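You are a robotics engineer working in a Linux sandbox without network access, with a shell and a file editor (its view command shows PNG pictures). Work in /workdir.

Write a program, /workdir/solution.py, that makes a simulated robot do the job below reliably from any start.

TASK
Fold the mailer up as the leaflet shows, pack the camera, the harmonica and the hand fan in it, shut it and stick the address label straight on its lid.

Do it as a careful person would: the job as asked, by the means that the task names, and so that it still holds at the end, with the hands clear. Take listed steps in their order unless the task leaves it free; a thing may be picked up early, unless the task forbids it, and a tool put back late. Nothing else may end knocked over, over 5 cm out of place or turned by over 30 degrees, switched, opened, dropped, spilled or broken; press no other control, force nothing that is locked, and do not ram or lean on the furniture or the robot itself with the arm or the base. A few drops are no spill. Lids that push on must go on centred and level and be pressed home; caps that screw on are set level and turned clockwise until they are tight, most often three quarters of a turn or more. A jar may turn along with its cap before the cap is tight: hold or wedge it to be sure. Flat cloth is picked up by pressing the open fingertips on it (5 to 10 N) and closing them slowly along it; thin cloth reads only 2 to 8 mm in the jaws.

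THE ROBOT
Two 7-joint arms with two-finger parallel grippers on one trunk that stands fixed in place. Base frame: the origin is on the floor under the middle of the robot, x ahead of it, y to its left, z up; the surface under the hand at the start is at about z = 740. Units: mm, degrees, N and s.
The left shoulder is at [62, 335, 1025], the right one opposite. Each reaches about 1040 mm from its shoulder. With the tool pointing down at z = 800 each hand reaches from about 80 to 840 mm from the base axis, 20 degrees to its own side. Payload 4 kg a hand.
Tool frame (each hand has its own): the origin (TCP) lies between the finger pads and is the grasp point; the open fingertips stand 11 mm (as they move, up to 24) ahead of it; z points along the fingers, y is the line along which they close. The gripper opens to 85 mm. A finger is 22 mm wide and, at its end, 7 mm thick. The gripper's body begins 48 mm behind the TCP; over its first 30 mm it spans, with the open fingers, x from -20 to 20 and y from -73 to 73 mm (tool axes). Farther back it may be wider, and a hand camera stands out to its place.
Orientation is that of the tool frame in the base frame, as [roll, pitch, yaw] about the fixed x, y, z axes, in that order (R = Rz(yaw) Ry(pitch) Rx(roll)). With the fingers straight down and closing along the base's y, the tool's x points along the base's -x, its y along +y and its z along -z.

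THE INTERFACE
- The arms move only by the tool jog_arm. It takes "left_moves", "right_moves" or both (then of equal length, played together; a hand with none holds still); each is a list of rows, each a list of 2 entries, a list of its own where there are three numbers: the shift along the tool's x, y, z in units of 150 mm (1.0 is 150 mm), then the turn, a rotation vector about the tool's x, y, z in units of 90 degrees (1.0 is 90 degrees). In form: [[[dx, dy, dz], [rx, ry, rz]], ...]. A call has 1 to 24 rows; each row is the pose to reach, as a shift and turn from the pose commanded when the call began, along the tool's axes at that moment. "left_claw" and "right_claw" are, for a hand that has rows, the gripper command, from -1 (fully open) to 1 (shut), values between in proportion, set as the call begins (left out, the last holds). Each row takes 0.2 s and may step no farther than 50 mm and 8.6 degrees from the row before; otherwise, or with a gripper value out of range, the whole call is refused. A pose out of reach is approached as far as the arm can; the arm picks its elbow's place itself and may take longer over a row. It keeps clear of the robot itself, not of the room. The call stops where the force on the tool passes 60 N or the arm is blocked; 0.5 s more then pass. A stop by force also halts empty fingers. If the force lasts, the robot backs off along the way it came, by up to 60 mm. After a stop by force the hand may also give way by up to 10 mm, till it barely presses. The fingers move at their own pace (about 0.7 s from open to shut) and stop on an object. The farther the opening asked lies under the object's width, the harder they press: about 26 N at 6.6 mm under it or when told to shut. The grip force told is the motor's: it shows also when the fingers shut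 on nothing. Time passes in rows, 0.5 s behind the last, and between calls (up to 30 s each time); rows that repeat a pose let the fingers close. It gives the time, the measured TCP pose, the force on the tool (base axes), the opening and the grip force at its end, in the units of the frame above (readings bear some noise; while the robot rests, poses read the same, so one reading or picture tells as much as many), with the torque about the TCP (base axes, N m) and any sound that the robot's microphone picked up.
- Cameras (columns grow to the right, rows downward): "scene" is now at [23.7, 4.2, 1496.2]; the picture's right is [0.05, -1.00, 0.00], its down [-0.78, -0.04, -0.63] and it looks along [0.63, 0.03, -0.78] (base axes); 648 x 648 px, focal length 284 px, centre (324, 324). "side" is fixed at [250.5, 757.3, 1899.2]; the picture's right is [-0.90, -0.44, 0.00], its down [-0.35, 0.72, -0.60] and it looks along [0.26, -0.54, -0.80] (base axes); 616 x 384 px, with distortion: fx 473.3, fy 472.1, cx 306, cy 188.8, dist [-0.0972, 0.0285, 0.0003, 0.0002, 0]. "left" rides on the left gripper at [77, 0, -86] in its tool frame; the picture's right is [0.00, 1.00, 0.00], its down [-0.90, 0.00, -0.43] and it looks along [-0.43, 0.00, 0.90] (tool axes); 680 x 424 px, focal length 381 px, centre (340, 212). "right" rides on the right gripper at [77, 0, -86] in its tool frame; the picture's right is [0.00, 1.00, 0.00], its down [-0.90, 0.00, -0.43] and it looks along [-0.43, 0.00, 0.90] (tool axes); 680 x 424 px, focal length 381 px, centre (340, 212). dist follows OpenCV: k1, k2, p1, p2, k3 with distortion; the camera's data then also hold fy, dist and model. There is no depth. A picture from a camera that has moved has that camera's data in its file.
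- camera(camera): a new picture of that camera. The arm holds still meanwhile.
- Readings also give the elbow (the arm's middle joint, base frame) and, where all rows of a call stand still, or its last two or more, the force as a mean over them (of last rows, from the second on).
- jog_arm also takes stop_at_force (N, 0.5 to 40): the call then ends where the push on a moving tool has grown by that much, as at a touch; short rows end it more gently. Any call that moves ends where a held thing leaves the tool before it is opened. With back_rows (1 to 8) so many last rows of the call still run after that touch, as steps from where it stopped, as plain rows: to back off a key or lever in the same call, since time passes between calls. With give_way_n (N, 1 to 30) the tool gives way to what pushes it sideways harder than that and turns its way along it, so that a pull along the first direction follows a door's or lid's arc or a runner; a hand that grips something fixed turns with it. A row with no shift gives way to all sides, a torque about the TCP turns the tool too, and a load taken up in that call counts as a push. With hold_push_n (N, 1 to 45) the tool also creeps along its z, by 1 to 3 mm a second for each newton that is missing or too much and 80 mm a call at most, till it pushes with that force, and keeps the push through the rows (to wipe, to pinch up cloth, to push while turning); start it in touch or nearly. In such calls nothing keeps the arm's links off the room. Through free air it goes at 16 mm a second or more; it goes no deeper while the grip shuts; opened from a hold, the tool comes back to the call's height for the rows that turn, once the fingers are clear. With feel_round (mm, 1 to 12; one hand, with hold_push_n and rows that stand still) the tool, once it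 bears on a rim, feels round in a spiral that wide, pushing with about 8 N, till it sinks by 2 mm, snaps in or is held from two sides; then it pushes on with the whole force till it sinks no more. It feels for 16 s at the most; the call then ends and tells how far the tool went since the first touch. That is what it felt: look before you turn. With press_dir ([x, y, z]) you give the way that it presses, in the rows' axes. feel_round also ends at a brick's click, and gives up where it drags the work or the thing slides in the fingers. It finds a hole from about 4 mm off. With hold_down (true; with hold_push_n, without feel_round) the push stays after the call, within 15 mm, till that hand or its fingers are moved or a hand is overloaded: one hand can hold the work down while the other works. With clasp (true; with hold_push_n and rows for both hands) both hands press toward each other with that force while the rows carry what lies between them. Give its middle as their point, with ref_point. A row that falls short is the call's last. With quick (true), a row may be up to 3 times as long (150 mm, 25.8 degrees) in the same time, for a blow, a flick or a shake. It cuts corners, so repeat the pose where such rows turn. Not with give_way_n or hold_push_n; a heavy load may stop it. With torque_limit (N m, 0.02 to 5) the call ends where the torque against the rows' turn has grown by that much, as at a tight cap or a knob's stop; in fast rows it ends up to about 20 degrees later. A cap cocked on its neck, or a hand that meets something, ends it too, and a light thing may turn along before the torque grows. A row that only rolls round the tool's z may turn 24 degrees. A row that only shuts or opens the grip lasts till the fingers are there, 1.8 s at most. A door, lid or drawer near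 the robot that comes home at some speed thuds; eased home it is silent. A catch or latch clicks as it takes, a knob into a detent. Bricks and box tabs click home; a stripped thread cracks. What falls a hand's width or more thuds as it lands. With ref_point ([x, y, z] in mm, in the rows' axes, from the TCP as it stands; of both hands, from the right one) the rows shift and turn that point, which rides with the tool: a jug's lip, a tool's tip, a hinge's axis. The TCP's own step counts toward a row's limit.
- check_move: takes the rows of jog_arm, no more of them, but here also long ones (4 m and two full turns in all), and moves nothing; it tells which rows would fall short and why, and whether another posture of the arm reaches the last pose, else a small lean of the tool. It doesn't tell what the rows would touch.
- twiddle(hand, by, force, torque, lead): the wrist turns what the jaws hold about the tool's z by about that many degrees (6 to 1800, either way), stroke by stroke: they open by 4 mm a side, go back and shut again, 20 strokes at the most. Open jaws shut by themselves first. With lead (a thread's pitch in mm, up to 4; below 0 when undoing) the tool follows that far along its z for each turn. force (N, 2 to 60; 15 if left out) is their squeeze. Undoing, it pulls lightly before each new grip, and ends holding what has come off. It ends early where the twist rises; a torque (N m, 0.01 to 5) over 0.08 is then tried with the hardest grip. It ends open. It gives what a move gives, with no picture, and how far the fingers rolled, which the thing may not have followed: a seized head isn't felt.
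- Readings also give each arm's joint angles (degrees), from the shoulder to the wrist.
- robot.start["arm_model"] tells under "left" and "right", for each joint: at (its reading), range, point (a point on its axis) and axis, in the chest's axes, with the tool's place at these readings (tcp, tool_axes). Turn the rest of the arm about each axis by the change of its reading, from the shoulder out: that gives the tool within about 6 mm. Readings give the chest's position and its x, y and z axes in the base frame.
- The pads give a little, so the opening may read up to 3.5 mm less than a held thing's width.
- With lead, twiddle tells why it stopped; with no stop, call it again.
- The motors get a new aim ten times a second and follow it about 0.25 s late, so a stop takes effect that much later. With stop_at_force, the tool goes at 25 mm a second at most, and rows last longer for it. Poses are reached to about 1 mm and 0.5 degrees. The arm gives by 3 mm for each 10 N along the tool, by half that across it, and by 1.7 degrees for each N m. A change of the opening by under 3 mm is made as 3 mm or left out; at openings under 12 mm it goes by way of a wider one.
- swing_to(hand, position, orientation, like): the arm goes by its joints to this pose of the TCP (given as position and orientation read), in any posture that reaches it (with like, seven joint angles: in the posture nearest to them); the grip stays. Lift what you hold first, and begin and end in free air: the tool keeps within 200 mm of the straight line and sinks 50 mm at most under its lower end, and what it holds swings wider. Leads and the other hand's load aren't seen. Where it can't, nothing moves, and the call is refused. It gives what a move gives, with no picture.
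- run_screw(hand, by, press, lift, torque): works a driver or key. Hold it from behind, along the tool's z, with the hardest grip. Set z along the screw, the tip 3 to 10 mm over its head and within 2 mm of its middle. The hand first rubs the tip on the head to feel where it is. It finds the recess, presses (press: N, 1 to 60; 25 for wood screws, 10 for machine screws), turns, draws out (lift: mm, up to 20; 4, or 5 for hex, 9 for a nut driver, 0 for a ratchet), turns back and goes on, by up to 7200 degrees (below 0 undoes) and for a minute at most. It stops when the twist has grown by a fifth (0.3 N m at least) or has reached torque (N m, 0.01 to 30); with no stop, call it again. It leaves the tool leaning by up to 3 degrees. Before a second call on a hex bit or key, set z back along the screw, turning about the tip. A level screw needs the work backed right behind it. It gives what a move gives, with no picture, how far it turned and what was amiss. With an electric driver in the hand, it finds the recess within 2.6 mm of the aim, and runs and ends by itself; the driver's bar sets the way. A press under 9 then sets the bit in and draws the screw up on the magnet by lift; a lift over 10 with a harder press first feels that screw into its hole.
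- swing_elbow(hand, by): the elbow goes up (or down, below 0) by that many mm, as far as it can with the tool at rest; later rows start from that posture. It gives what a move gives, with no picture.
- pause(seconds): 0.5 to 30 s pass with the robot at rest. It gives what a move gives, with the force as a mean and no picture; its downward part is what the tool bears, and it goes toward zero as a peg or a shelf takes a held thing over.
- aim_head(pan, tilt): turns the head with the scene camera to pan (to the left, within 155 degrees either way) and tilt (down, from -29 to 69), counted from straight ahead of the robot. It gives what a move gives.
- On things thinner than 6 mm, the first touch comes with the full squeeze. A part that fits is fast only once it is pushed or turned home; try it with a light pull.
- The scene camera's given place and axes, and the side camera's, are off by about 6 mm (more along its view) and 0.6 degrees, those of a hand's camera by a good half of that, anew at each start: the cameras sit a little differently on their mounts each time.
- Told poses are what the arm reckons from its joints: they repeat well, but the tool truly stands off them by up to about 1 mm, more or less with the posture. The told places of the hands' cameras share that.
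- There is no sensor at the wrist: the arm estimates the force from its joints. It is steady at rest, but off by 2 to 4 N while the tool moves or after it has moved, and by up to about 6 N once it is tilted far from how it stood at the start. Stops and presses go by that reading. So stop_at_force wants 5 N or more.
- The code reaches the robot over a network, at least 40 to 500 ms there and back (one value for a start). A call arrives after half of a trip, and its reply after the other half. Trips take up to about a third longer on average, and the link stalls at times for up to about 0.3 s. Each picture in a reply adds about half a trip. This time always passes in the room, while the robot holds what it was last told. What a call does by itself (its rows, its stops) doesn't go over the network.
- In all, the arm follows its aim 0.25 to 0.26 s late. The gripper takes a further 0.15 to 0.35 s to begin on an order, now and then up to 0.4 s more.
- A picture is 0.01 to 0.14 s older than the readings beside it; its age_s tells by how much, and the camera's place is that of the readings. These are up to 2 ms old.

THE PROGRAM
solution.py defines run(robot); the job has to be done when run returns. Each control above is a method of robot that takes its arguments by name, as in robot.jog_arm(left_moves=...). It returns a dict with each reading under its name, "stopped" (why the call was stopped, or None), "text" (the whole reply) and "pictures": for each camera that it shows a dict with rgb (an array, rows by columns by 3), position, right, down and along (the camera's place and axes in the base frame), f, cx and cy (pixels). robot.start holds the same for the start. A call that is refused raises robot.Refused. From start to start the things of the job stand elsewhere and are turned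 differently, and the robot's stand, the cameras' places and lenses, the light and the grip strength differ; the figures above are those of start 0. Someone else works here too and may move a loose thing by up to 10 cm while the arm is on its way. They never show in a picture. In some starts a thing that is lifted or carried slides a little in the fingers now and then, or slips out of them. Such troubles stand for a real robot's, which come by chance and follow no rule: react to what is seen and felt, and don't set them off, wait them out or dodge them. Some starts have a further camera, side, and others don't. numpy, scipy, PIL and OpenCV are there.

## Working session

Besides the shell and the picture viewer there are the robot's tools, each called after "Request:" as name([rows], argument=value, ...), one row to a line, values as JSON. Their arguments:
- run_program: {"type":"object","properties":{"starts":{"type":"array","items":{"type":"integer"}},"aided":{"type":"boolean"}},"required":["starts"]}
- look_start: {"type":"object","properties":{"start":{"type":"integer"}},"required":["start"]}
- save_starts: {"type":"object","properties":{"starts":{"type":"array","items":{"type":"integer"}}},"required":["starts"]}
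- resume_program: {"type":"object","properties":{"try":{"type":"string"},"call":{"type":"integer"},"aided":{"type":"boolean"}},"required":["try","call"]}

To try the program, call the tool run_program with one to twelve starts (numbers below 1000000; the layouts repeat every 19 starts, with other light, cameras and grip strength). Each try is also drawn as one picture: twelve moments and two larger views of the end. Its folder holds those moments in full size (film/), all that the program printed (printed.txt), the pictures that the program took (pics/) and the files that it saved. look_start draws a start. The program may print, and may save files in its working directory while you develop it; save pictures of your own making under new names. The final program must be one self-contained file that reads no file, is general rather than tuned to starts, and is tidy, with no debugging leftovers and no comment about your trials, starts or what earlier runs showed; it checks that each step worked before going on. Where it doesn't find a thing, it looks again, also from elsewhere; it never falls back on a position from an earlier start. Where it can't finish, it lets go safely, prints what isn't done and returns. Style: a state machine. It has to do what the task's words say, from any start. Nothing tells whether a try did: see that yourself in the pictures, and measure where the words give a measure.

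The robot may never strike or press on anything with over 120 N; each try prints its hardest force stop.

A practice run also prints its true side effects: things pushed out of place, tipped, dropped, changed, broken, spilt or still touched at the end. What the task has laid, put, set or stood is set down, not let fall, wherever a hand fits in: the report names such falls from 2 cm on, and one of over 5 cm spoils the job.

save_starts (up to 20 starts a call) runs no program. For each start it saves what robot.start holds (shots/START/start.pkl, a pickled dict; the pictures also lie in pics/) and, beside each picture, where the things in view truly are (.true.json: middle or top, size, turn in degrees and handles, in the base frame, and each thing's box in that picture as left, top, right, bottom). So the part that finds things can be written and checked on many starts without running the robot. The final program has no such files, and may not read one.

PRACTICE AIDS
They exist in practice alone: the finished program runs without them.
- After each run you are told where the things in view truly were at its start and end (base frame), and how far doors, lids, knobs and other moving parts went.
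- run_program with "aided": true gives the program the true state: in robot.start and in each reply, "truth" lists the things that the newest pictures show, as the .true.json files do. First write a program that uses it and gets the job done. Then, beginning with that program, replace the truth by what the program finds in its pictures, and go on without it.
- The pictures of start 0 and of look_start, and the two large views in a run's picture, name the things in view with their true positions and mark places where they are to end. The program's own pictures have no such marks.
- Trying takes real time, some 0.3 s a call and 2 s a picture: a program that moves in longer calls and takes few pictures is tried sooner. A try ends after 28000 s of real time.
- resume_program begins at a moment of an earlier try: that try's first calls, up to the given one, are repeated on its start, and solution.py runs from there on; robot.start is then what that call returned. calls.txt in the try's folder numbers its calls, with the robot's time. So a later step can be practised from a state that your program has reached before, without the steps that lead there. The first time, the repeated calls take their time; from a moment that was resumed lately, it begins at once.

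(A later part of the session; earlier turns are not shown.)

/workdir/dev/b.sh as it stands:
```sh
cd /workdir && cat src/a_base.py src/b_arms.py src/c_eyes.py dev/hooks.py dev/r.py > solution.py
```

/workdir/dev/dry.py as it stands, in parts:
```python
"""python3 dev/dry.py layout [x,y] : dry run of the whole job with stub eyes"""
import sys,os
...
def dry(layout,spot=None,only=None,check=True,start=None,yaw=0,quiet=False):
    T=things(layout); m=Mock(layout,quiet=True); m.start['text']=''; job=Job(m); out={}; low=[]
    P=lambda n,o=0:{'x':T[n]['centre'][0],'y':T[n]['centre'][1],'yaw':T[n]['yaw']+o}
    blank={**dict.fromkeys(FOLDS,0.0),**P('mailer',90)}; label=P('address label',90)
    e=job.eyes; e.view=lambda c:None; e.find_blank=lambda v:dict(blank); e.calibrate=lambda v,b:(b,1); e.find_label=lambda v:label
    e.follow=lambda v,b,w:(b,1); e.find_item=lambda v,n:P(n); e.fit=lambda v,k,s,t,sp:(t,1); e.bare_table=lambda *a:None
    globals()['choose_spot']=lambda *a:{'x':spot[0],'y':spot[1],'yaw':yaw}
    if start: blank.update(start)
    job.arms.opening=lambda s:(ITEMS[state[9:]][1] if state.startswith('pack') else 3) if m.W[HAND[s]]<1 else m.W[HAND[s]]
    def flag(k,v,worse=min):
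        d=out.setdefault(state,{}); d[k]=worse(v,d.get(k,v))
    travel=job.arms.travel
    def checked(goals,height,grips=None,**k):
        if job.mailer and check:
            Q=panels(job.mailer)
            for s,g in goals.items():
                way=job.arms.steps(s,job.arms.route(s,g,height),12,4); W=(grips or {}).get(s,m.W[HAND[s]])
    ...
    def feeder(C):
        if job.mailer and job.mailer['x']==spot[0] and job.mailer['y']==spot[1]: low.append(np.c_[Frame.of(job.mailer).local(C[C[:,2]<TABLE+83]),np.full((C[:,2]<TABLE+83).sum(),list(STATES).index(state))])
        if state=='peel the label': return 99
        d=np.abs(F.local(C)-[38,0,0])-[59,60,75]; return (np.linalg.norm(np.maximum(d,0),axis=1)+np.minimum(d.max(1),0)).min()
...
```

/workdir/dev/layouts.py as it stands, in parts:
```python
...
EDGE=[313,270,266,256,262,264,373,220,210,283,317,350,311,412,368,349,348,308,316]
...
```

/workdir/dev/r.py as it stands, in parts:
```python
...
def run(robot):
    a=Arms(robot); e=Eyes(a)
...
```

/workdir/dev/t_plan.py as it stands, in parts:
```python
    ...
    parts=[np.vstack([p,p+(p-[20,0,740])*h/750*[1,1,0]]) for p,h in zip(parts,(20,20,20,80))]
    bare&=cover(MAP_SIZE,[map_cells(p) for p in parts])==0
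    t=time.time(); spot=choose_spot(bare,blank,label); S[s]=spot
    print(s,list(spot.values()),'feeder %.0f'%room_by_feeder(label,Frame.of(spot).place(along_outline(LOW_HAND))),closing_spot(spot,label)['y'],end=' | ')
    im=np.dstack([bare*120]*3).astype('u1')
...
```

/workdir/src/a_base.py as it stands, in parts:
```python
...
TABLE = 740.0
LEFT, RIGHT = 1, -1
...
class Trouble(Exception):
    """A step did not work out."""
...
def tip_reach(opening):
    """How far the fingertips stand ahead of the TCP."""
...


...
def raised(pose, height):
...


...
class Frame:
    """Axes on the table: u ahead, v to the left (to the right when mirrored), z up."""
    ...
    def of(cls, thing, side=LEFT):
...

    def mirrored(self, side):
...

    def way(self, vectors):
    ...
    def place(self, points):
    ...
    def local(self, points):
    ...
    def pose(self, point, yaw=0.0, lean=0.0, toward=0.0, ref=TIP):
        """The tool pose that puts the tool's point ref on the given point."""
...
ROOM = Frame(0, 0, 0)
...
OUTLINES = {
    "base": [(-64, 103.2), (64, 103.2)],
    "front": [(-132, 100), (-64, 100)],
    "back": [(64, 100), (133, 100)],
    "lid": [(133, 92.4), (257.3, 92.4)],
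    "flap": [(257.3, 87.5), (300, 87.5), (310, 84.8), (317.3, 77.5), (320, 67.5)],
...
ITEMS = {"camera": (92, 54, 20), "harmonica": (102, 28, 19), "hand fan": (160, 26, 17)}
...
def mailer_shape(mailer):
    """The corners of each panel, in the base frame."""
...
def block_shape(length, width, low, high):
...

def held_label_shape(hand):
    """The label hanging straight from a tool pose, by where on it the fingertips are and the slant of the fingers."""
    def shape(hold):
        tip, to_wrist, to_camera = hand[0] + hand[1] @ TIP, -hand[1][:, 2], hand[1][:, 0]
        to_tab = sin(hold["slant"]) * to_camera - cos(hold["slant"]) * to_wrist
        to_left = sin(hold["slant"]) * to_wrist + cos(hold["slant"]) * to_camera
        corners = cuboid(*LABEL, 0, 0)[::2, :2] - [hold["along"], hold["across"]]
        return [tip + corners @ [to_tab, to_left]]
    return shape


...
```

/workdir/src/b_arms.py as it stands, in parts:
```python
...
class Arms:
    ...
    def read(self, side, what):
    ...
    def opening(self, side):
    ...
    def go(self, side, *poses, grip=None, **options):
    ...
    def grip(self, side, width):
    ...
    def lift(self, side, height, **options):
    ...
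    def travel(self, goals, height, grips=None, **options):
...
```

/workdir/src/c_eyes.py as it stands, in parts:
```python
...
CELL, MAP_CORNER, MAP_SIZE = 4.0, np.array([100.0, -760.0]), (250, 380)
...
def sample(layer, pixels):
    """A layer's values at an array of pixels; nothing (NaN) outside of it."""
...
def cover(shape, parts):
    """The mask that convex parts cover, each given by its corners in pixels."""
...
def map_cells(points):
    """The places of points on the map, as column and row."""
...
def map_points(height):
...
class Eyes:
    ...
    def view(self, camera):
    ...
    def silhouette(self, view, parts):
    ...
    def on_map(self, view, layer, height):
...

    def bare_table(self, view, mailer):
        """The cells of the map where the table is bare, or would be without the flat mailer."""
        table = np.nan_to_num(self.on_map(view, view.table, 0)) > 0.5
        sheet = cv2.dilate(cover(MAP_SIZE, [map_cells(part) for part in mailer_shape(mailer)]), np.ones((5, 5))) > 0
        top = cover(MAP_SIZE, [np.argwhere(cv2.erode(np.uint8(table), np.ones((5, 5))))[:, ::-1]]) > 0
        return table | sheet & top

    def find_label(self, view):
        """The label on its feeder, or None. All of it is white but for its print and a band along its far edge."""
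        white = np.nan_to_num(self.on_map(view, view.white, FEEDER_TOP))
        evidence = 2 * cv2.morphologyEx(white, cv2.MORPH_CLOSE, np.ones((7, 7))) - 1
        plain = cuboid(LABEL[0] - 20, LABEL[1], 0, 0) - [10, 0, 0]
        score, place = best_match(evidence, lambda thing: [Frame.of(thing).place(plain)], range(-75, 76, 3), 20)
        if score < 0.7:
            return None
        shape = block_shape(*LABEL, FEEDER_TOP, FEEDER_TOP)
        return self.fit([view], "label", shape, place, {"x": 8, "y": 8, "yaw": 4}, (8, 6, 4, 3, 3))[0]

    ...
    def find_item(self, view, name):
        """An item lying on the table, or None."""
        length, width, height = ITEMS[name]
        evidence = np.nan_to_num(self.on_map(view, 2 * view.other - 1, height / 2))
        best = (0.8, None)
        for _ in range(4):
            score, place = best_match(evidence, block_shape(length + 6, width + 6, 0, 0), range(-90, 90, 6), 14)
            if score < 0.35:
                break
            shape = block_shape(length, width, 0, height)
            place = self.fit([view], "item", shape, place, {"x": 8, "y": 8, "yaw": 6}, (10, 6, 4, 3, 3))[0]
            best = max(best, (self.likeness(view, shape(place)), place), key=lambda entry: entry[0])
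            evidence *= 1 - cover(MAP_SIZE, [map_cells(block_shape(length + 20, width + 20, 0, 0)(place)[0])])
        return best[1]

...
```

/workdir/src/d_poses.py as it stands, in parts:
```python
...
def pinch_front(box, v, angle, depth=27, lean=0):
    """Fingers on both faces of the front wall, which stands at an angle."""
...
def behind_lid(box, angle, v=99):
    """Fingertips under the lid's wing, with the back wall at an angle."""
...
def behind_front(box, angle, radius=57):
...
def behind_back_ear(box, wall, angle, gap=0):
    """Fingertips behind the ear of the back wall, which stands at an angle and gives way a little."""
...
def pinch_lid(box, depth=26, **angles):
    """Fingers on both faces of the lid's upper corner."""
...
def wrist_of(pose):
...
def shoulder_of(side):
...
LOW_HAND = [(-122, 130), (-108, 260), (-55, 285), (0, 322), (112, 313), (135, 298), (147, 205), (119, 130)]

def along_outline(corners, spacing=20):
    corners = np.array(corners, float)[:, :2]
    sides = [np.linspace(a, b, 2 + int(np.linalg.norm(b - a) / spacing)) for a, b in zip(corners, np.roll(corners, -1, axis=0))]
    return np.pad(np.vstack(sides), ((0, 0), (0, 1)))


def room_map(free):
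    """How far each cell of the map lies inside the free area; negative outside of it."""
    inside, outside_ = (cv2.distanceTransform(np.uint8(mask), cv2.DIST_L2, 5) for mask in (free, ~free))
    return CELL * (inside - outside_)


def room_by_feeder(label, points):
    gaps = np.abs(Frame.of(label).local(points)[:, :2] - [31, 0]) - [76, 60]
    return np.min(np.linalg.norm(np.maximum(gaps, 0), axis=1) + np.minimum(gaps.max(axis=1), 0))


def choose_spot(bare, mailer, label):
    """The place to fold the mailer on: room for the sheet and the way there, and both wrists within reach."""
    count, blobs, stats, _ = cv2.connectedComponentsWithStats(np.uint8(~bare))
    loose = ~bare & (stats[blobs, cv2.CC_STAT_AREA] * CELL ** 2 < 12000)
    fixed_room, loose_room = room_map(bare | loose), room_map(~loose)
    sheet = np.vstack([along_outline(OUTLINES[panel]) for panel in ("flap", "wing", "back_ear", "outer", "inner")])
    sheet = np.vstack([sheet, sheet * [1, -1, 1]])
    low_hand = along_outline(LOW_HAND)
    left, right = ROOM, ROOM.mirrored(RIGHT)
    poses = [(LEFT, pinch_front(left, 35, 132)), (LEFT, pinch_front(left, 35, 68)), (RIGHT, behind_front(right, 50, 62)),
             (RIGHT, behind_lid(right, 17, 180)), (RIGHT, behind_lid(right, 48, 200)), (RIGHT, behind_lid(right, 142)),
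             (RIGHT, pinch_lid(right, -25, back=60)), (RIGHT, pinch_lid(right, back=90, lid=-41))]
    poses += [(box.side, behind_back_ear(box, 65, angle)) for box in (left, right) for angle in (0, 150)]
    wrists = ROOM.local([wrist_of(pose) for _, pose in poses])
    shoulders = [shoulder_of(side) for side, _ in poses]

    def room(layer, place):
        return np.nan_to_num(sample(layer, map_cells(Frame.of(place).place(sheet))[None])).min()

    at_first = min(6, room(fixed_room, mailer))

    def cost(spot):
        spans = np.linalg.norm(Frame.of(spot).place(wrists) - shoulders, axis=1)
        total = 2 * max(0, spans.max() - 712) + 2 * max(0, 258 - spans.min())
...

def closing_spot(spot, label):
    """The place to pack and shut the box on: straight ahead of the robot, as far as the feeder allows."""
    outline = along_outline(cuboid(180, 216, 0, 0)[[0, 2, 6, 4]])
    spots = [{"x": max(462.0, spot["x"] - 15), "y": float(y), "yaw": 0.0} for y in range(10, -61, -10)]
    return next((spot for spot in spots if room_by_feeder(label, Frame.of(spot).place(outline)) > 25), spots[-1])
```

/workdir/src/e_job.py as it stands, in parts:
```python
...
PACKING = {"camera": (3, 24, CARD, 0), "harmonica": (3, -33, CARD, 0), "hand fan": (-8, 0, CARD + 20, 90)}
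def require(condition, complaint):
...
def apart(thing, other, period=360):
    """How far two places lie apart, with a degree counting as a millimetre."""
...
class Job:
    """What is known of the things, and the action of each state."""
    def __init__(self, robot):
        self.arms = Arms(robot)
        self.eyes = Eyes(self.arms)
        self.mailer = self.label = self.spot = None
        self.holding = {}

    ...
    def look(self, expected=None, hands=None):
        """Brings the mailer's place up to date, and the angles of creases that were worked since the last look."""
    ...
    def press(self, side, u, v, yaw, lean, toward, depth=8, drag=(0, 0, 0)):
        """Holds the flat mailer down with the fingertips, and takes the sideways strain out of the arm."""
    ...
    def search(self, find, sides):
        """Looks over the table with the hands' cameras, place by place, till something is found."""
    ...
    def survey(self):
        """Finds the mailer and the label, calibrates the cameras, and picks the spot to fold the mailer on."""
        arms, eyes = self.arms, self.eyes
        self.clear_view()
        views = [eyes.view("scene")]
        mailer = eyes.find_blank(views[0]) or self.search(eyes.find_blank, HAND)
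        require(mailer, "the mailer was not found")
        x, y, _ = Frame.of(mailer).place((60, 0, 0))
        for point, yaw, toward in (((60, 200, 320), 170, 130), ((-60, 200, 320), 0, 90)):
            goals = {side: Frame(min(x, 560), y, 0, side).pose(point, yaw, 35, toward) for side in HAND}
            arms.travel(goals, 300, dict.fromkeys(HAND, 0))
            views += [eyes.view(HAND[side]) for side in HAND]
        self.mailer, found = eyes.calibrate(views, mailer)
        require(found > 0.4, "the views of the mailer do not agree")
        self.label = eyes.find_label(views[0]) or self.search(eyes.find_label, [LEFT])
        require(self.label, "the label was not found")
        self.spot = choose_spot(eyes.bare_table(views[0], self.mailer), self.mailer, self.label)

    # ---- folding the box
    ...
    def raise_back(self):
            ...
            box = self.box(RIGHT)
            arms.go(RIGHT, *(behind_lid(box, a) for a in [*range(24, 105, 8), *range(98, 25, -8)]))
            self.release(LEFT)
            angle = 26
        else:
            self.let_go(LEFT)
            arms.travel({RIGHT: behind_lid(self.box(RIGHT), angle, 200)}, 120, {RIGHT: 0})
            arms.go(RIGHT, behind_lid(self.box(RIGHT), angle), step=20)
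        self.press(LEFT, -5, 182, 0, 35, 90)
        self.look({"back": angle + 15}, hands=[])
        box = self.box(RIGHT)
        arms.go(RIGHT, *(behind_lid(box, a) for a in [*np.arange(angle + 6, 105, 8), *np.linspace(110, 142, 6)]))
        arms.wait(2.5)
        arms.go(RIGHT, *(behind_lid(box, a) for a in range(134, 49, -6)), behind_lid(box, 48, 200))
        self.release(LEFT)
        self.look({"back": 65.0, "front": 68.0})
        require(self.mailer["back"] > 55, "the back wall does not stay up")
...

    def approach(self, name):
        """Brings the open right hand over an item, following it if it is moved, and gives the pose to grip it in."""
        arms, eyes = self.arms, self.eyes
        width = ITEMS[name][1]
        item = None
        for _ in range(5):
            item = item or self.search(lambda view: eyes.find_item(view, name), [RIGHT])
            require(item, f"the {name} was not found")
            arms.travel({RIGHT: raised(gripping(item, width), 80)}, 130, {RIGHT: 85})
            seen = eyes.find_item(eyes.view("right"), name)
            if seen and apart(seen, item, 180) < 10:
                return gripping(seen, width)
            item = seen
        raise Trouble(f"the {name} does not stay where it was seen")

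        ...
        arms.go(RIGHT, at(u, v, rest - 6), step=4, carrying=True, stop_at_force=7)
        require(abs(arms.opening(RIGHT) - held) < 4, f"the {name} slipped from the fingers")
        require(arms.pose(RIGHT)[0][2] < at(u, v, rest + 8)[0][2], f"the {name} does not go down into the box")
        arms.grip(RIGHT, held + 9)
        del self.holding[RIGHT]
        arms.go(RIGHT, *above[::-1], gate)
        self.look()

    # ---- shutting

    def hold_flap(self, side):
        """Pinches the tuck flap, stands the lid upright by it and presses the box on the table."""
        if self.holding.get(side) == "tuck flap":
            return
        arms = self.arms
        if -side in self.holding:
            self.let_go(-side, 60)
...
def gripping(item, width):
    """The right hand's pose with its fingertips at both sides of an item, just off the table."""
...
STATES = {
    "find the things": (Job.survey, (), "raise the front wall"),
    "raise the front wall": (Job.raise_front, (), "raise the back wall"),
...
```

View /workdir/v/a.png

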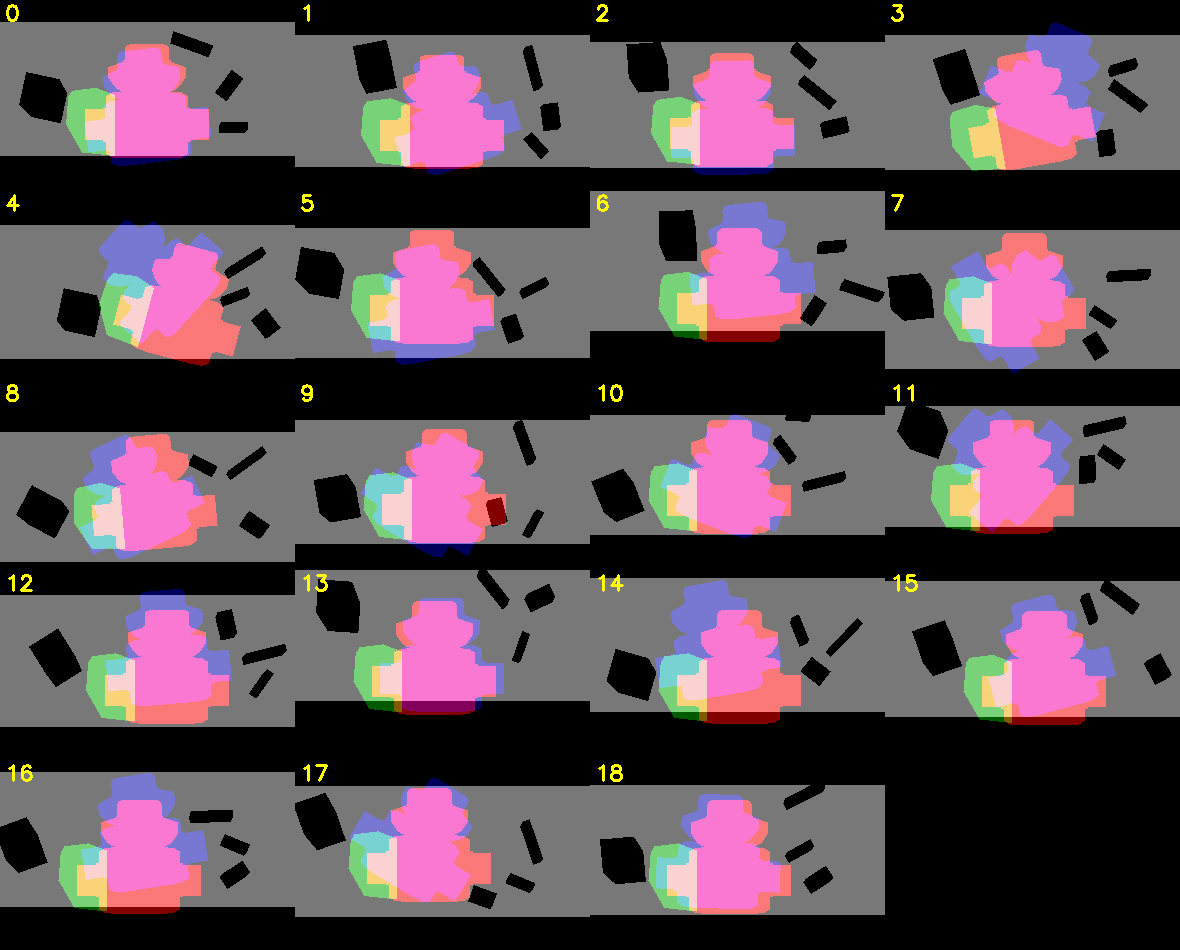

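```bash
cd /workdir; python3 - <<'P'
s=open('src/d_poses.py').read()
i=s.index('def along_outline'); j=s.index('def closing_spot')
s=s[:i]+'''def along_outline(corners, spacing=20):
    corners = np.array(corners, float)[:, :2]
    ends = zip(corners, np.roll(corners, -1, axis=0))
    return np.pad(np.vstack([np.linspace(a, b, 2 + int(math.dist(a, b) / spacing)) for a, b in ends]), ((0, 0), (0, 1)))


def room_map(free):
    """How far each cell of the map lies inside the free area; negative outside of it."""
    within, without = (cv2.distanceTransform(np.uint8(mask), cv2.DIST_L2, 5) for mask in (free, ~free))
    return CELL * (within - without)


def room_by(thing, length, width, points, shift=0):
    """How far points keep from a thing's footprint, whose middle may lie ahead of the thing's place."""
    gaps = np.abs(Frame.of(thing).local(points)[:, :2] - [shift, 0]) - [length / 2, width / 2]
    return np.min(np.linalg.norm(np.maximum(gaps, 0), axis=1) + np.minimum(gaps.max(axis=1), 0))


def room_by_feeder(label, points):
    return room_by(label, 140, 120, points, shift=27)


def sheet_points():
    """Points round the panels that stay on the table while the mailer is slid by its front wall."""
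    half = np.vstack([along_outline(OUTLINES[panel]) for panel in ("flap", "wing", "back_ear", "outer", "inner")])
    return np.vstack([half, half * [1, -1, 1]])


def sliding_way(mailer, spot):
    return [{name: mailer[name] + share * (spot[name] - mailer[name]) for name in spot} for share in np.linspace(1, 0.1, 7)]


def in_the_way(items, mailer, spot):
    """The names of the items that the mailer would meet on its way to a spot."""
    sheet = sheet_points()
    swept = np.vstack([Frame.of(place).place(sheet) for place in sliding_way(mailer, spot)])
    return [name for name, item in items.items() if room_by(item, *ITEMS[name][:2], swept) < 6]


def choose_spot(bare, mailer, label, items):
    """The place to fold the mailer on: room for the sheet and its way there, and both wrists within reach."""
    table_room, sheet, low_hand = room_map(bare), sheet_points(), along_outline(LOW_HAND)
    left, right = ROOM, ROOM.mirrored(RIGHT)
    poses = [(LEFT, pinch_front(left, 35, 132)), (LEFT, pinch_front(left, 35, 68)), (RIGHT, behind_front(right, 50, 62)),
             (RIGHT, behind_lid(right, 17, 180)), (RIGHT, behind_lid(right, 48, 200)), (RIGHT, behind_lid(right, 142)),
             (RIGHT, pinch_lid(right, -25, back=60)), (RIGHT, pinch_lid(right, back=90, lid=-41))]
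    poses += [(box.side, behind_back_ear(box, 65, angle)) for box in (left, right) for angle in (0, 150)]
    wrists, shoulders = ROOM.local([wrist_of(pose) for _, pose in poses]), [shoulder_of(side) for side, _ in poses]

    def room(place):
        return np.nan_to_num(sample(table_room, map_cells(Frame.of(place).place(sheet))[None])).min()

    def cost(spot):
        spans = np.linalg.norm(Frame.of(spot).place(wrists) - shoulders, axis=1)
        total = 2 * max(0, spans.max() - 710) + 2 * max(0, 265 - spans.min()) + 3 * max(0, 14 - room(spot))
        total += 2 * max(0, 14 - room_by_feeder(label, Frame.of(spot).place(low_hand)))
        return total + 0.06 * math.hypot(spot["x"] - 455, spot["y"]) + 0.4 * abs(spot["yaw"])

    def way_cost(spot):
        squeeze = min(6, room(mailer)) - min(map(room, sliding_way(mailer, spot)))
        return 3 * max(0, squeeze) + 7 * len(in_the_way(items, mailer, spot))

    spots = [{"x": float(x), "y": float(y), "yaw": float(yaw)}
             for x in range(390, 521, 6) for y in range(-170, 71, 10) for yaw in range(-30, 16, 5)]
    return min(sorted(spots, key=cost)[:400], key=lambda spot: cost(spot) + way_cost(spot))


def free_place(bare, mailer, spot, items, name):
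    """The nearest place for an item that is clear of the other items and of the mailer's way."""
    parts = [part for place in [mailer, *sliding_way(mailer, spot)] for part in mailer_shape({**mailer, **place})]
    parts += [block_shape(*ITEMS[other][:2], 0, 0)(item)[0] for other, item in items.items() if other != name]
    room = room_map(bare & (cover(MAP_SIZE, [map_cells(part) for part in parts]) == 0))
    points = map_points(0)[..., :2]
    costs = np.linalg.norm(points - [items[name]["x"], items[name]["y"]], axis=2)
    costs += 20 * np.maximum(0, ITEMS[name][0] / 2 + 35 - room) + 20 * np.maximum(0, points[..., 0] - 700)
    return points[np.unravel_index(costs.argmin(), MAP_SIZE)]


'''+s[j:]
open('src/d_poses.py','w').write(s)
s=open('src/c_eyes.py').read()
i=s.index('    def bare_table'); j=s.index('    def find_label')
s=s[:i]+'''    def bare_table(self, view, parts):
        """The cells of the map where the table is bare, or would be without these parts."""
        table = np.nan_to_num(self.on_map(view, view.table, 0)) > 0.5
        top = cover(MAP_SIZE, [np.argwhere(cv2.erode(np.uint8(table), np.ones((5, 5))))[:, ::-1]]) > 0
        hidden = self.on_map(view, cv2.dilate(self.silhouette(view, parts), np.ones((7, 7))), 0) > 0
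        return table | hidden & top

'''+s[j:]
open('src/c_eyes.py','w').write(s)
s=open('src/e_job.py').read()
s=s.replace('self.press(LEFT, -5, 182, 0, 35, 90)','self.press(LEFT, -5, 182, 25, 35, 90)')
s=s.replace('''        self.mailer = self.label = self.spot = None
''','''        self.mailer = self.label = self.spot = self.bare = self.hold = None
        self.items = {}
''')
s=s.replace('''        self.spot = choose_spot(eyes.bare_table(views[0], self.mailer), self.mailer, self.label)
''','''        self.search(self.spy_items, [RIGHT])
        parts = [item_shape(name)(item)[0] for name, item in self.items.items()]
        self.bare = eyes.bare_table(views[0], parts + mailer_shape(self.mailer))

    def spy_items(self, view):
        """Notes the items that a view shows, and tells whether all are known."""
        found = {name: self.eyes.find_item(view, name) for name in ITEMS if name not in self.items}
        self.items.update({name: item for name, item in found.items() if item})
        return len(self.items) == len(ITEMS)

    def make_room(self):
        """Picks the spot to fold the mailer on, and sets aside the items that are in its way."""
        arms = self.arms
        self.spot = choose_spot(self.bare, self.mailer, self.label, self.items)
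        for name in in_the_way(self.items, self.mailer, self.spot):
            grasp = self.pick(name)
            x, y = free_place(self.bare, self.mailer, self.spot, self.items, name)
            goal = grasp[0] + [x - self.items[name]["x"], y - self.items[name]["y"], 0], grasp[1]
            arms.go(RIGHT, raised(grasp, 35), raised(goal, 35), step=25, carrying=True)
            self.set_down(name, goal, 30)
            arms.lift(RIGHT, 100)
            self.items[name].update(x=x, y=y)
''')
s=s.replace('"""Finds the mailer and the label, calibrates the cameras, and picks the spot to fold the mailer on."""','"""Finds the mailer, calibrates the cameras on it, and finds the label and the items."""')
i=s.index('    def approach(self'); j=s.index('    # ---- shutting')
s=s[:i]+'''    def pick(self, name):
        """Grips an item with the right hand, following it if it is moved, and gives the pose of that grip."""
        arms, eyes, width = self.arms, self.eyes, ITEMS[name][1]
        item = self.items.get(name)
        for _ in range(5):
            item = item or self.search(lambda view: eyes.find_item(view, name), [RIGHT])
            require(item, f"the {name} was not found")
            arms.travel({RIGHT: raised(gripping(item, width), 80)}, 130, {RIGHT: 85})
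            before, item = item, eyes.find_item(eyes.view("right"), name)
            if item and apart(item, before, 180) < 10:
                break
        else:
            raise Trouble(f"the {name} does not stay where it was seen")
        self.items[name], grasp = item, gripping(item, width)
        arms.go(RIGHT, raised(grasp, 32), grip=min(85, width + 30))
        require(not arms.go(RIGHT, grasp, step=10, stop_at_force=14), f"the fingers came down on the {name}")
        self.holding[RIGHT] = name
        require(abs(arms.grip(RIGHT, 0) - width) < 6, f"the {name} is not in the fingers")
        return grasp

    def set_down(self, name, pose, margin):
        """Lowers an item till it bears, at about that pose, and opens the fingers by a margin."""
        arms = self.arms
        arms.go(RIGHT, raised(pose, 14), step=20, carrying=True)
        arms.go(RIGHT, raised(pose, -6), step=4, carrying=True, stop_at_force=7)
        require(abs(arms.opening(RIGHT) - ITEMS[name][1]) < 6, f"the {name} slipped from the fingers")
        require(arms.pose(RIGHT)[0][2] < pose[0][2] + 8, f"the {name} does not go all the way down")
        arms.grip(RIGHT, arms.opening(RIGHT) + margin)
        del self.holding[RIGHT]

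    def pack(self, name):
        """Carries an item in over the right wall, in front of the lid's wing, and sets it down in its place."""
        arms, box, reach = self.arms, self.box(RIGHT), tip_reach(ITEMS[name][1])
        position, axes = self.pick(name)
        u, v, rest, yaw = PACKING[name]
        lean, clearance = math.degrees(math.atan2(axes[2, 0], -axes[2, 2])), position[2] + reach * axes[2, 2] - TABLE

        def at(u, v, z):
            return box.pose((u, -v, z + clearance), yaw, lean, yaw, (0, 0, reach))

        gate, above = at(u - 45, -250, 105), [at(u - 20, v, 105), at(u, v, 80)]
        arms.lift(RIGHT, 50, carrying=True)
        arms.travel({RIGHT: gate}, 80, carrying=True)
        arms.go(RIGHT, *above, carrying=True)
        self.set_down(name, at(u, v, rest), 9)
        arms.go(RIGHT, *above[::-1], gate)
        self.look()

'''+s[j:]
s=s.replace('''(Job.survey, (), "raise the front wall"),''','''(Job.survey, (), "make room"),
    "make room": (Job.make_room, (), "raise the front wall"),''')
open('src/e_job.py','w').write(s)
s=open('src/a_base.py').read()
s=s.replace('''def held_label_shape''','''def item_shape(name):
    length, width, height = ITEMS[name]
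    return block_shape(length, width, 0, height)


def held_label_shape''')
open('src/a_base.py','w').write(s)
s=open('src/c_eyes.py').read()
s=s.replace('''            shape = block_shape(length, width, 0, height)
''','').replace('''        best = (0.8, None)''','''        shape, best = item_shape(name), (0.8, None)''')
open('src/c_eyes.py','w').write(s)
s=open('dev/dry.py').read()
s=s.replace("if state.startswith('pack') else 3)","if state.startswith('pack') else ITEMS[job.holding[s]][1] if state=='make room' else 3)").replace("e.bare_table=lambda *a:None","e.bare_table=lambda *a:map_points(0)[...,0]>EDGE[layout]").replace('TABLE+83','TABLE+79')
open('dev/dry.py','w').write(s)
s=open('dev/t_plan.py').read()
s=s.replace("    bare&=cover(MAP_SIZE,[map_cells(p) for p in parts])==0\n","    bare&=cover(MAP_SIZE,[map_cells(p) for p in parts[3:]])==0; items={n:P(n) for n in ITEMS}\n").replace("choose_spot(bare,blank,label)","choose_spot(bare,blank,label,items)").replace("closing_spot(spot,label)['y'],","[(n,free_place(bare,blank,spot,items,n).tolist()) for n in in_the_way(items,blank,spot)],")
open('dev/t_plan.py','w').write(s)
P
python3 dev/dry.py 18 470,36,0 | grep '\[\['; python3 dev/t_plan.py
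```

```text
raise the back wall [[-4, 131], [34, 193], [28, 261], [-13, 300], [-49, 272], [-22, 154]]
fold the left ears in [[132, 298], [92, 298], [-11, 245], [-122, 139], [35, 130], [119, 140], [147, 205]]
raise the left wall [[-1, 307], [-27, 290], [-40, 259], [-18, 196], [7, 204], [32, 260]]
lock the left wall [[10, 292], [-26, 291], [-39, 261], [-28, 131], [-6, 131], [25, 261]]
0 [444.0, -40.0, 0.0] feeder 19 [] | 1 [390.0, -20.0, 0.0] feeder 17 [] | 2 [402.0, -20.0, 0.0] feeder 14 [] | 3 [390.0, -50.0, 5.0] feeder 11 [('camera', [344.0, -380.0])] | 4 [414.0, -120.0, -10.0] feeder -22 [('harmonica', [532.0, -456.0]), ('hand fan', [664.0, -464.0])] | 5 [450.0, 10.0, 0.0] feeder 50 [] | 6 [456.0, -40.0, 0.0] feeder 30 [('camera', [456.0, -400.0])] | 7 [444.0, 0.0, 0.0] feeder 41 [] | 8 [390.0, -50.0, 5.0] feeder 14 [] | 9 [444.0, -40.0, 0.0] feeder 23 [('camera', [484.0, -368.0])] | 10 [456.0, 0.0, 0.0] feeder 33 [] | 11 [450.0, 60.0, 0.0] feeder 19 [] | 12 [420.0, -100.0, -5.0] feeder 14 [] | 13 [492.0, 0.0, 0.0] feeder 40 [] | 14 [456.0, -40.0, 0.0] feeder 19 [] | 15 [456.0, -90.0, 0.0] feeder 20 [] | 16 [456.0, 0.0, 0.0] feeder 45 [] | 17 [456.0, 0.0, 0.0] feeder 46 [('camera', [600.0, -236.0])] | 18 [456.0, 0.0, 0.0] feeder 15 [] | 1.230630874633789
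```

```bash
cd /workdir && ls -la . src dev && wc -l src/*.py && cat dev/b.sh && cat src/a_base.py
```

```text
.:
total 68
drwxr-xr-x  9 agent agent  4096 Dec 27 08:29 .
drwxr-xr-x 22 root  root   4096 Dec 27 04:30 ..
drwxr-xr-x  2 agent agent  4096 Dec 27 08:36 dev
drwxr-xr-x  2 agent agent  4096 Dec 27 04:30 pics
drwxr-xr-x 65 agent agent  4096 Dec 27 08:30 runs
drwxr-xr-x 21 agent agent  4096 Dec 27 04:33 shots
-rw-r--r--  1 agent agent 27188 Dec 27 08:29 solution.py
drwxr-xr-x  2 agent agent  4096 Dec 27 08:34 src
drwxr-xr-x  3 agent agent  4096 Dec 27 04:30 start0
-rw-r--r--  1 agent agent   752 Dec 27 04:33 tools_dump.py
drwxr-xr-x  2 agent agent  4096 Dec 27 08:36 v

dev:
total 168
drwxr-xr-x 2 agent agent 4096 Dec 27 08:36 .
drwxr-xr-x 9 agent agent 4096 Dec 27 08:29 ..
-rw-r--r-- 1 agent agent   97 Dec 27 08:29 b.sh
-rw-r--r-- 1 agent agent 2336 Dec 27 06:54 clear.py
-rw-r--r-- 1 agent agent 3251 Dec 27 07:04 dbg.py
-rw-r--r-- 1 agent agent 3827 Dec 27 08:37 dry.py
-rw-r--r-- 1 agent agent  789 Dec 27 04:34 e1.py
-rw-r--r-- 1 agent agent 1352 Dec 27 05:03 e2.py
-rw-r--r-- 1 agent agent 1351 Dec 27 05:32 e3.py
-rw-r--r-- 1 agent agent 1305 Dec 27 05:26 e4.py
-rw-r--r-- 1 agent agent 1035 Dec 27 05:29 e5.py
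-rw-r--r-- 1 agent agent 3259 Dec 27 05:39 e6.py
-rw-r--r-- 1 agent agent 5254 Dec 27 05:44 e7.py
-rw-r--r-- 1 agent agent  744 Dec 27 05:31 edge0.py
-rw-r--r-- 1 agent agent 1760 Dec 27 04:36 geo.py
-rw-r--r-- 1 agent agent 1848 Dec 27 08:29 hooks.py
-rw-r--r-- 1 agent agent 1650 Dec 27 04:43 kin.py
-rw-r--r-- 1 agent agent  227 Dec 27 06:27 last.sh
-rw-r--r-- 1 agent agent  867 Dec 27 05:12 lay.py
-rw-r--r-- 1 agent agent 1020 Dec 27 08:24 layouts.py
-rw-r--r-- 1 agent agent 5128 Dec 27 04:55 lib0.py
-rw-r--r-- 1 agent agent 4486 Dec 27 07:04 mock.py
-rw-r--r-- 1 agent agent  696 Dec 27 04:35 mont.py
-rw-r--r-- 1 agent agent 9365 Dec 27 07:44 motion.py
-rw-r--r-- 1 agent agent 2478 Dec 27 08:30 off.py
-rw-r--r-- 1 agent agent  823 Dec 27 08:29 r.py
-rw-r--r-- 1 agent agent  770 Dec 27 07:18 r_full.py
-rw-r--r-- 1 agent agent  936 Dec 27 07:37 r_pack.py
-rw-r--r-- 1 agent agent 3900 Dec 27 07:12 s1.py
-rw-r--r-- 1 agent agent 4157 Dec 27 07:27 s2.py
-rw-r--r-- 1 agent agent 6269 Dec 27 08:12 s3.py
-rw-r--r-- 1 agent agent  561 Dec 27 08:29 t_blank.py
-rw-r--r-- 1 agent agent 1053 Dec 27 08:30 t_cal.py
-rw-r--r-- 1 agent agent  287 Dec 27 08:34 t_grid.py
-rw-r--r-- 1 agent agent 1727 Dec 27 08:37 t_plan.py

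src:
total 92
drwxr-xr-x 2 agent agent  4096 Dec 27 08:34 .
drwxr-xr-x 9 agent agent  4096 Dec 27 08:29 ..
-rw-r--r-- 1 agent agent  8673 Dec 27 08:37 a_base.py
-rw-r--r-- 1 agent agent  5619 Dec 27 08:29 b_arms.py
-rw-r--r-- 1 agent agent 14200 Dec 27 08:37 c_eyes.py
-rw-r--r-- 1 agent agent  8882 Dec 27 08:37 d_poses.py
-rw-r--r-- 1 agent agent 33628 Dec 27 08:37 e_job.py
  224 src/a_base.py
  117 src/b_arms.py
  252 src/c_eyes.py
  176 src/d_poses.py
  662 src/e_job.py
 1431 total
cd /workdir && cat src/a_base.py src/b_arms.py src/c_eyes.py dev/hooks.py dev/r.py > solution.py
"""Folds a mailer, packs three things in it, shuts it and labels it. Units are mm, degrees, N and s."""
import math
import re
from collections import Counter

import cv2
import numpy as np
from scipy.spatial.transform import Rotation

TABLE = 740.0
LEFT, RIGHT = 1, -1
HAND = {LEFT: "left", RIGHT: "right"}
DOWN = np.diag([-1.0, 1.0, -1.0])
UP = np.array([0.0, 0.0, 1.0])


class Trouble(Exception):
    """A step did not work out."""


# ---------------------------------------------------------------------------------------------------- geometry

def sin(degrees):
    return math.sin(math.radians(degrees))


def cos(degrees):
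    return math.cos(math.radians(degrees))


def azimuth(vector):
    return math.degrees(math.atan2(vector[1], vector[0]))


def wrap(degrees, period=360.0):
    return (degrees + period / 2) % period - period / 2


def turn(vector):
    """Rotation matrix of a rotation vector."""
    return cv2.Rodrigues(np.radians(np.array(vector, float)))[0]


def spin_between(axes, other):
    return Rotation.from_matrix(axes.T @ other).as_rotvec(degrees=True)


def attitude(yaw, lean=0.0, toward=0.0):
    """Fingers down and turned by yaw, then the wrist leant toward an azimuth."""
    return turn([-lean * sin(toward), lean * cos(toward), 0]) @ turn([0, 0, yaw]) @ DOWN


def split_attitude(axes, side):
    """Yaw, within the range of that arm's wrist, and the lean as a rotation vector."""
    back = -axes[:, 2]
    across = math.hypot(back[0], back[1])
    tilt = np.array([-back[1], back[0], 0]) * math.degrees(math.atan2(across, back[2])) / max(across, 1e-9)
    yaw = azimuth((turn(-tilt) @ axes @ DOWN)[:, 0])
    return side * ((side * yaw + 45) % 360 - 45), tilt


def tip_reach(opening):
    """How far the fingertips stand ahead of the TCP."""
    return math.sqrt(57.5 ** 2 - (opening / 2 - 5.7) ** 2) - 33


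def backed(pose, distance):
    """A tool pose drawn back along its fingers."""
    return pose[0] - distance * pose[1][:, 2], pose[1]


def raised(pose, height):
    return pose[0] + height * UP, pose[1]


def cuboid(length, width, low, high):
    return np.array([(a * length / 2, b * width / 2, z) for a in (-1, 1) for b in (-1, 1) for z in (low, high)])


TIP = (0.0, 0.0, tip_reach(0))


class Frame:
    """Axes on the table: u ahead, v to the left (to the right when mirrored), z up."""

    def __init__(self, x, y, yaw, side=LEFT):
        self.origin = np.array([x, y, TABLE])
        self.yaw = yaw
        self.side = side
        self.axes = turn([0, 0, yaw])

    @classmethod
    def of(cls, thing, side=LEFT):
        return cls(thing["x"], thing["y"], thing["yaw"], side)

    def mirrored(self, side):
        return Frame(self.origin[0], self.origin[1], self.yaw, side)

    def way(self, vectors):
        return (np.asarray(vectors, float) * [1, self.side, 1]) @ self.axes.T

    def place(self, points):
        return self.origin + self.way(points)

    def local(self, points):
        return (np.asarray(points) - self.origin) @ self.axes * [1, self.side, 1]

    def pose(self, point, yaw=0.0, lean=0.0, toward=0.0, ref=TIP):
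        """The tool pose that puts the tool's point ref on the given point."""
        axes = self.axes @ attitude(self.side * yaw, lean, self.side * toward)
        return self.place(point) - axes @ [ref[0], self.side * ref[1], ref[2]], axes

    def pinch(self, tip, to_wrist, to_camera):
        """The tool pose with the shut fingertips at a point, given the ways to the wrist and to the camera."""
        z, x = -self.way(to_wrist), self.way(to_camera)
        return self.place(tip) - TIP[2] * z, np.column_stack([x, np.cross(z, x), z])

    def touch(self, spot, yaw, lean=0.0, toward=0.0, gap=0.0):
        """The tool pose in which the shut fingertips touch a face, given as a point and its normal."""
        point, normal = spot
        across = np.abs(normal @ attitude(yaw, lean, toward))[:2] @ [11.0, 7.3]
        return self.pose(point + normal * (across + gap), yaw, lean, toward)

    def swung(self, pose, point, vector):
        """A tool pose turned about a point, by a rotation vector in these axes."""
        spin, pivot = turn(self.side * self.way(vector)), self.place(point)
        return pivot + spin @ (pose[0] - pivot), spin @ pose[1]


ROOM = Frame(0, 0, 0)


# ---------------------------------------------------------------------------------------------------- the things
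# The mailer's frame lies in the middle of its base, with u toward the lid. Paired panels are given for the left side.

CARD = 3.0
# Each panel's parent, the sheet axis (0 is u, 1 is v) that crosses its crease, and the crease's place on that axis.
CREASES = {
    "front": ("base", 0, -64.0), "back": ("base", 0, 64.0), "lid": ("back", 0, 133.0), "flap": ("lid", 0, 257.3),
    "front_ear": ("front", 1, 100.0), "back_ear": ("back", 1, 100.0), "wing": ("lid", 1, 92.4),
    "outer": ("base", 1, 103.2), "top": ("outer", 1, 172.3), "inner": ("top", 1, 179.2),
}
OUTLINES = {
    "base": [(-64, 103.2), (64, 103.2)],
    "front": [(-132, 100), (-64, 100)],
    "back": [(64, 100), (133, 100)],
    "lid": [(133, 92.4), (257.3, 92.4)],
    "flap": [(257.3, 87.5), (300, 87.5), (310, 84.8), (317.3, 77.5), (320, 67.5)],
    "front_ear": [(-67, 100), (-131, 100), (-128.5, 136), (-115, 160.3), (-67, 160.3)],
    "back_ear": [(67, 100), (131, 100), (128.5, 136), (115, 160.3), (67, 160.3)],
    "wing": [(135, 92.4), (137, 101), (142, 113), (149, 122.5), (160, 133.5), (188.5, 152.4), (230, 152.4), (251, 92.4)],
    "outer": [(-66, 103.2), (66, 103.2), (66, 172.3), (-66, 172.3)],
    "top": [(-60, 172.3), (60, 172.3), (60, 179.2), (-60, 179.2)],
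    "inner": [(-60, 179.2), (60, 179.2), (60, 246), (-60, 246)],
}
PAIRED = [panel for panel, crease in CREASES.items() if crease[1] == 1]
# A crease's angle is kept under its panel's name, or under (name, side) where the panel is paired.
FOLDS = [panel for panel in CREASES if panel not in PAIRED] + [(panel, side) for panel in PAIRED for side in HAND]

# Length, width and height of each thing to pack.
ITEMS = {"camera": (92, 54, 20), "harmonica": (102, 28, 19), "hand fan": (160, 26, 17)}
LABEL = (90, 100)
FEEDER_TOP = 75.0
LID_TOP = 72.0


def folded(panel, points, angles):
    """Where points of the flat sheet get to when the creases are bent by these angles."""
    points = np.array(points, float)
    while panel != "base":
        parent, axis, place = CREASES[panel]
        bend = angles.get(panel, 0.0) * np.sign(place)
        pivot = np.eye(3)[axis] * place + UP * CARD / 2
        points = (points - pivot) @ turn([bend, 0, 0] if axis else [0, -bend, 0]).T + pivot
        panel = parent
    return points


def outside(panel, u, v, **angles):
    """A point on a panel's outer face, and the normal there."""
    point, behind = folded(panel, [(u, v, 0.0), (u, v, 1.0)], angles)
    return point, point - behind


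def mailer_shape(mailer):
    """The corners of each panel, in the base frame."""
    parts = []
    for panel, outline in OUTLINES.items():
        across = (1,) if panel in PAIRED else (1, -1)
        corners = [(u, sign * v, z) for u, v in outline for sign in across for z in (0, CARD)]
        for side in HAND if panel in PAIRED else [LEFT]:
            angles = {name: mailer[(name, side) if name in PAIRED else name] for name in CREASES}
            parts.append(Frame.of(mailer, side).place(folded(panel, corners, angles)))
    return parts


def block_shape(length, width, low, high):
    return lambda thing: [Frame.of(thing).place(cuboid(length, width, low, high))]


def item_shape(name):
    length, width, height = ITEMS[name]
    return block_shape(length, width, 0, height)


def held_label_shape(hand):
    """The label hanging straight from a tool pose, by where on it the fingertips are and the slant of the fingers."""
    def shape(hold):
        tip, to_wrist, to_camera = hand[0] + hand[1] @ TIP, -hand[1][:, 2], hand[1][:, 0]
        to_tab = sin(hold["slant"]) * to_camera - cos(hold["slant"]) * to_wrist
        to_left = sin(hold["slant"]) * to_wrist + cos(hold["slant"]) * to_camera
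        corners = cuboid(*LABEL, 0, 0)[::2, :2] - [hold["along"], hold["across"]]
        return [tip + corners @ [to_tab, to_left]]
    return shape


def finger_shape(hand, opening):
    """Roughly, the two fingers of a tool pose."""
    tip, inner = tip_reach(opening), opening / 2
    slices = ((tip + 3, 14, inner - 2, inner + 11), (tip - 36, 16, inner - 4, inner + 26), (-50, 23, 0, 78))
    return [hand[0] + np.array([(a * x, b * y, z) for z, x, *ys in pair for y in ys for a in (-1, 1)]) @ hand[1].T
            for b in (-1, 1) for pair in (slices[:2], slices[1:])]
```

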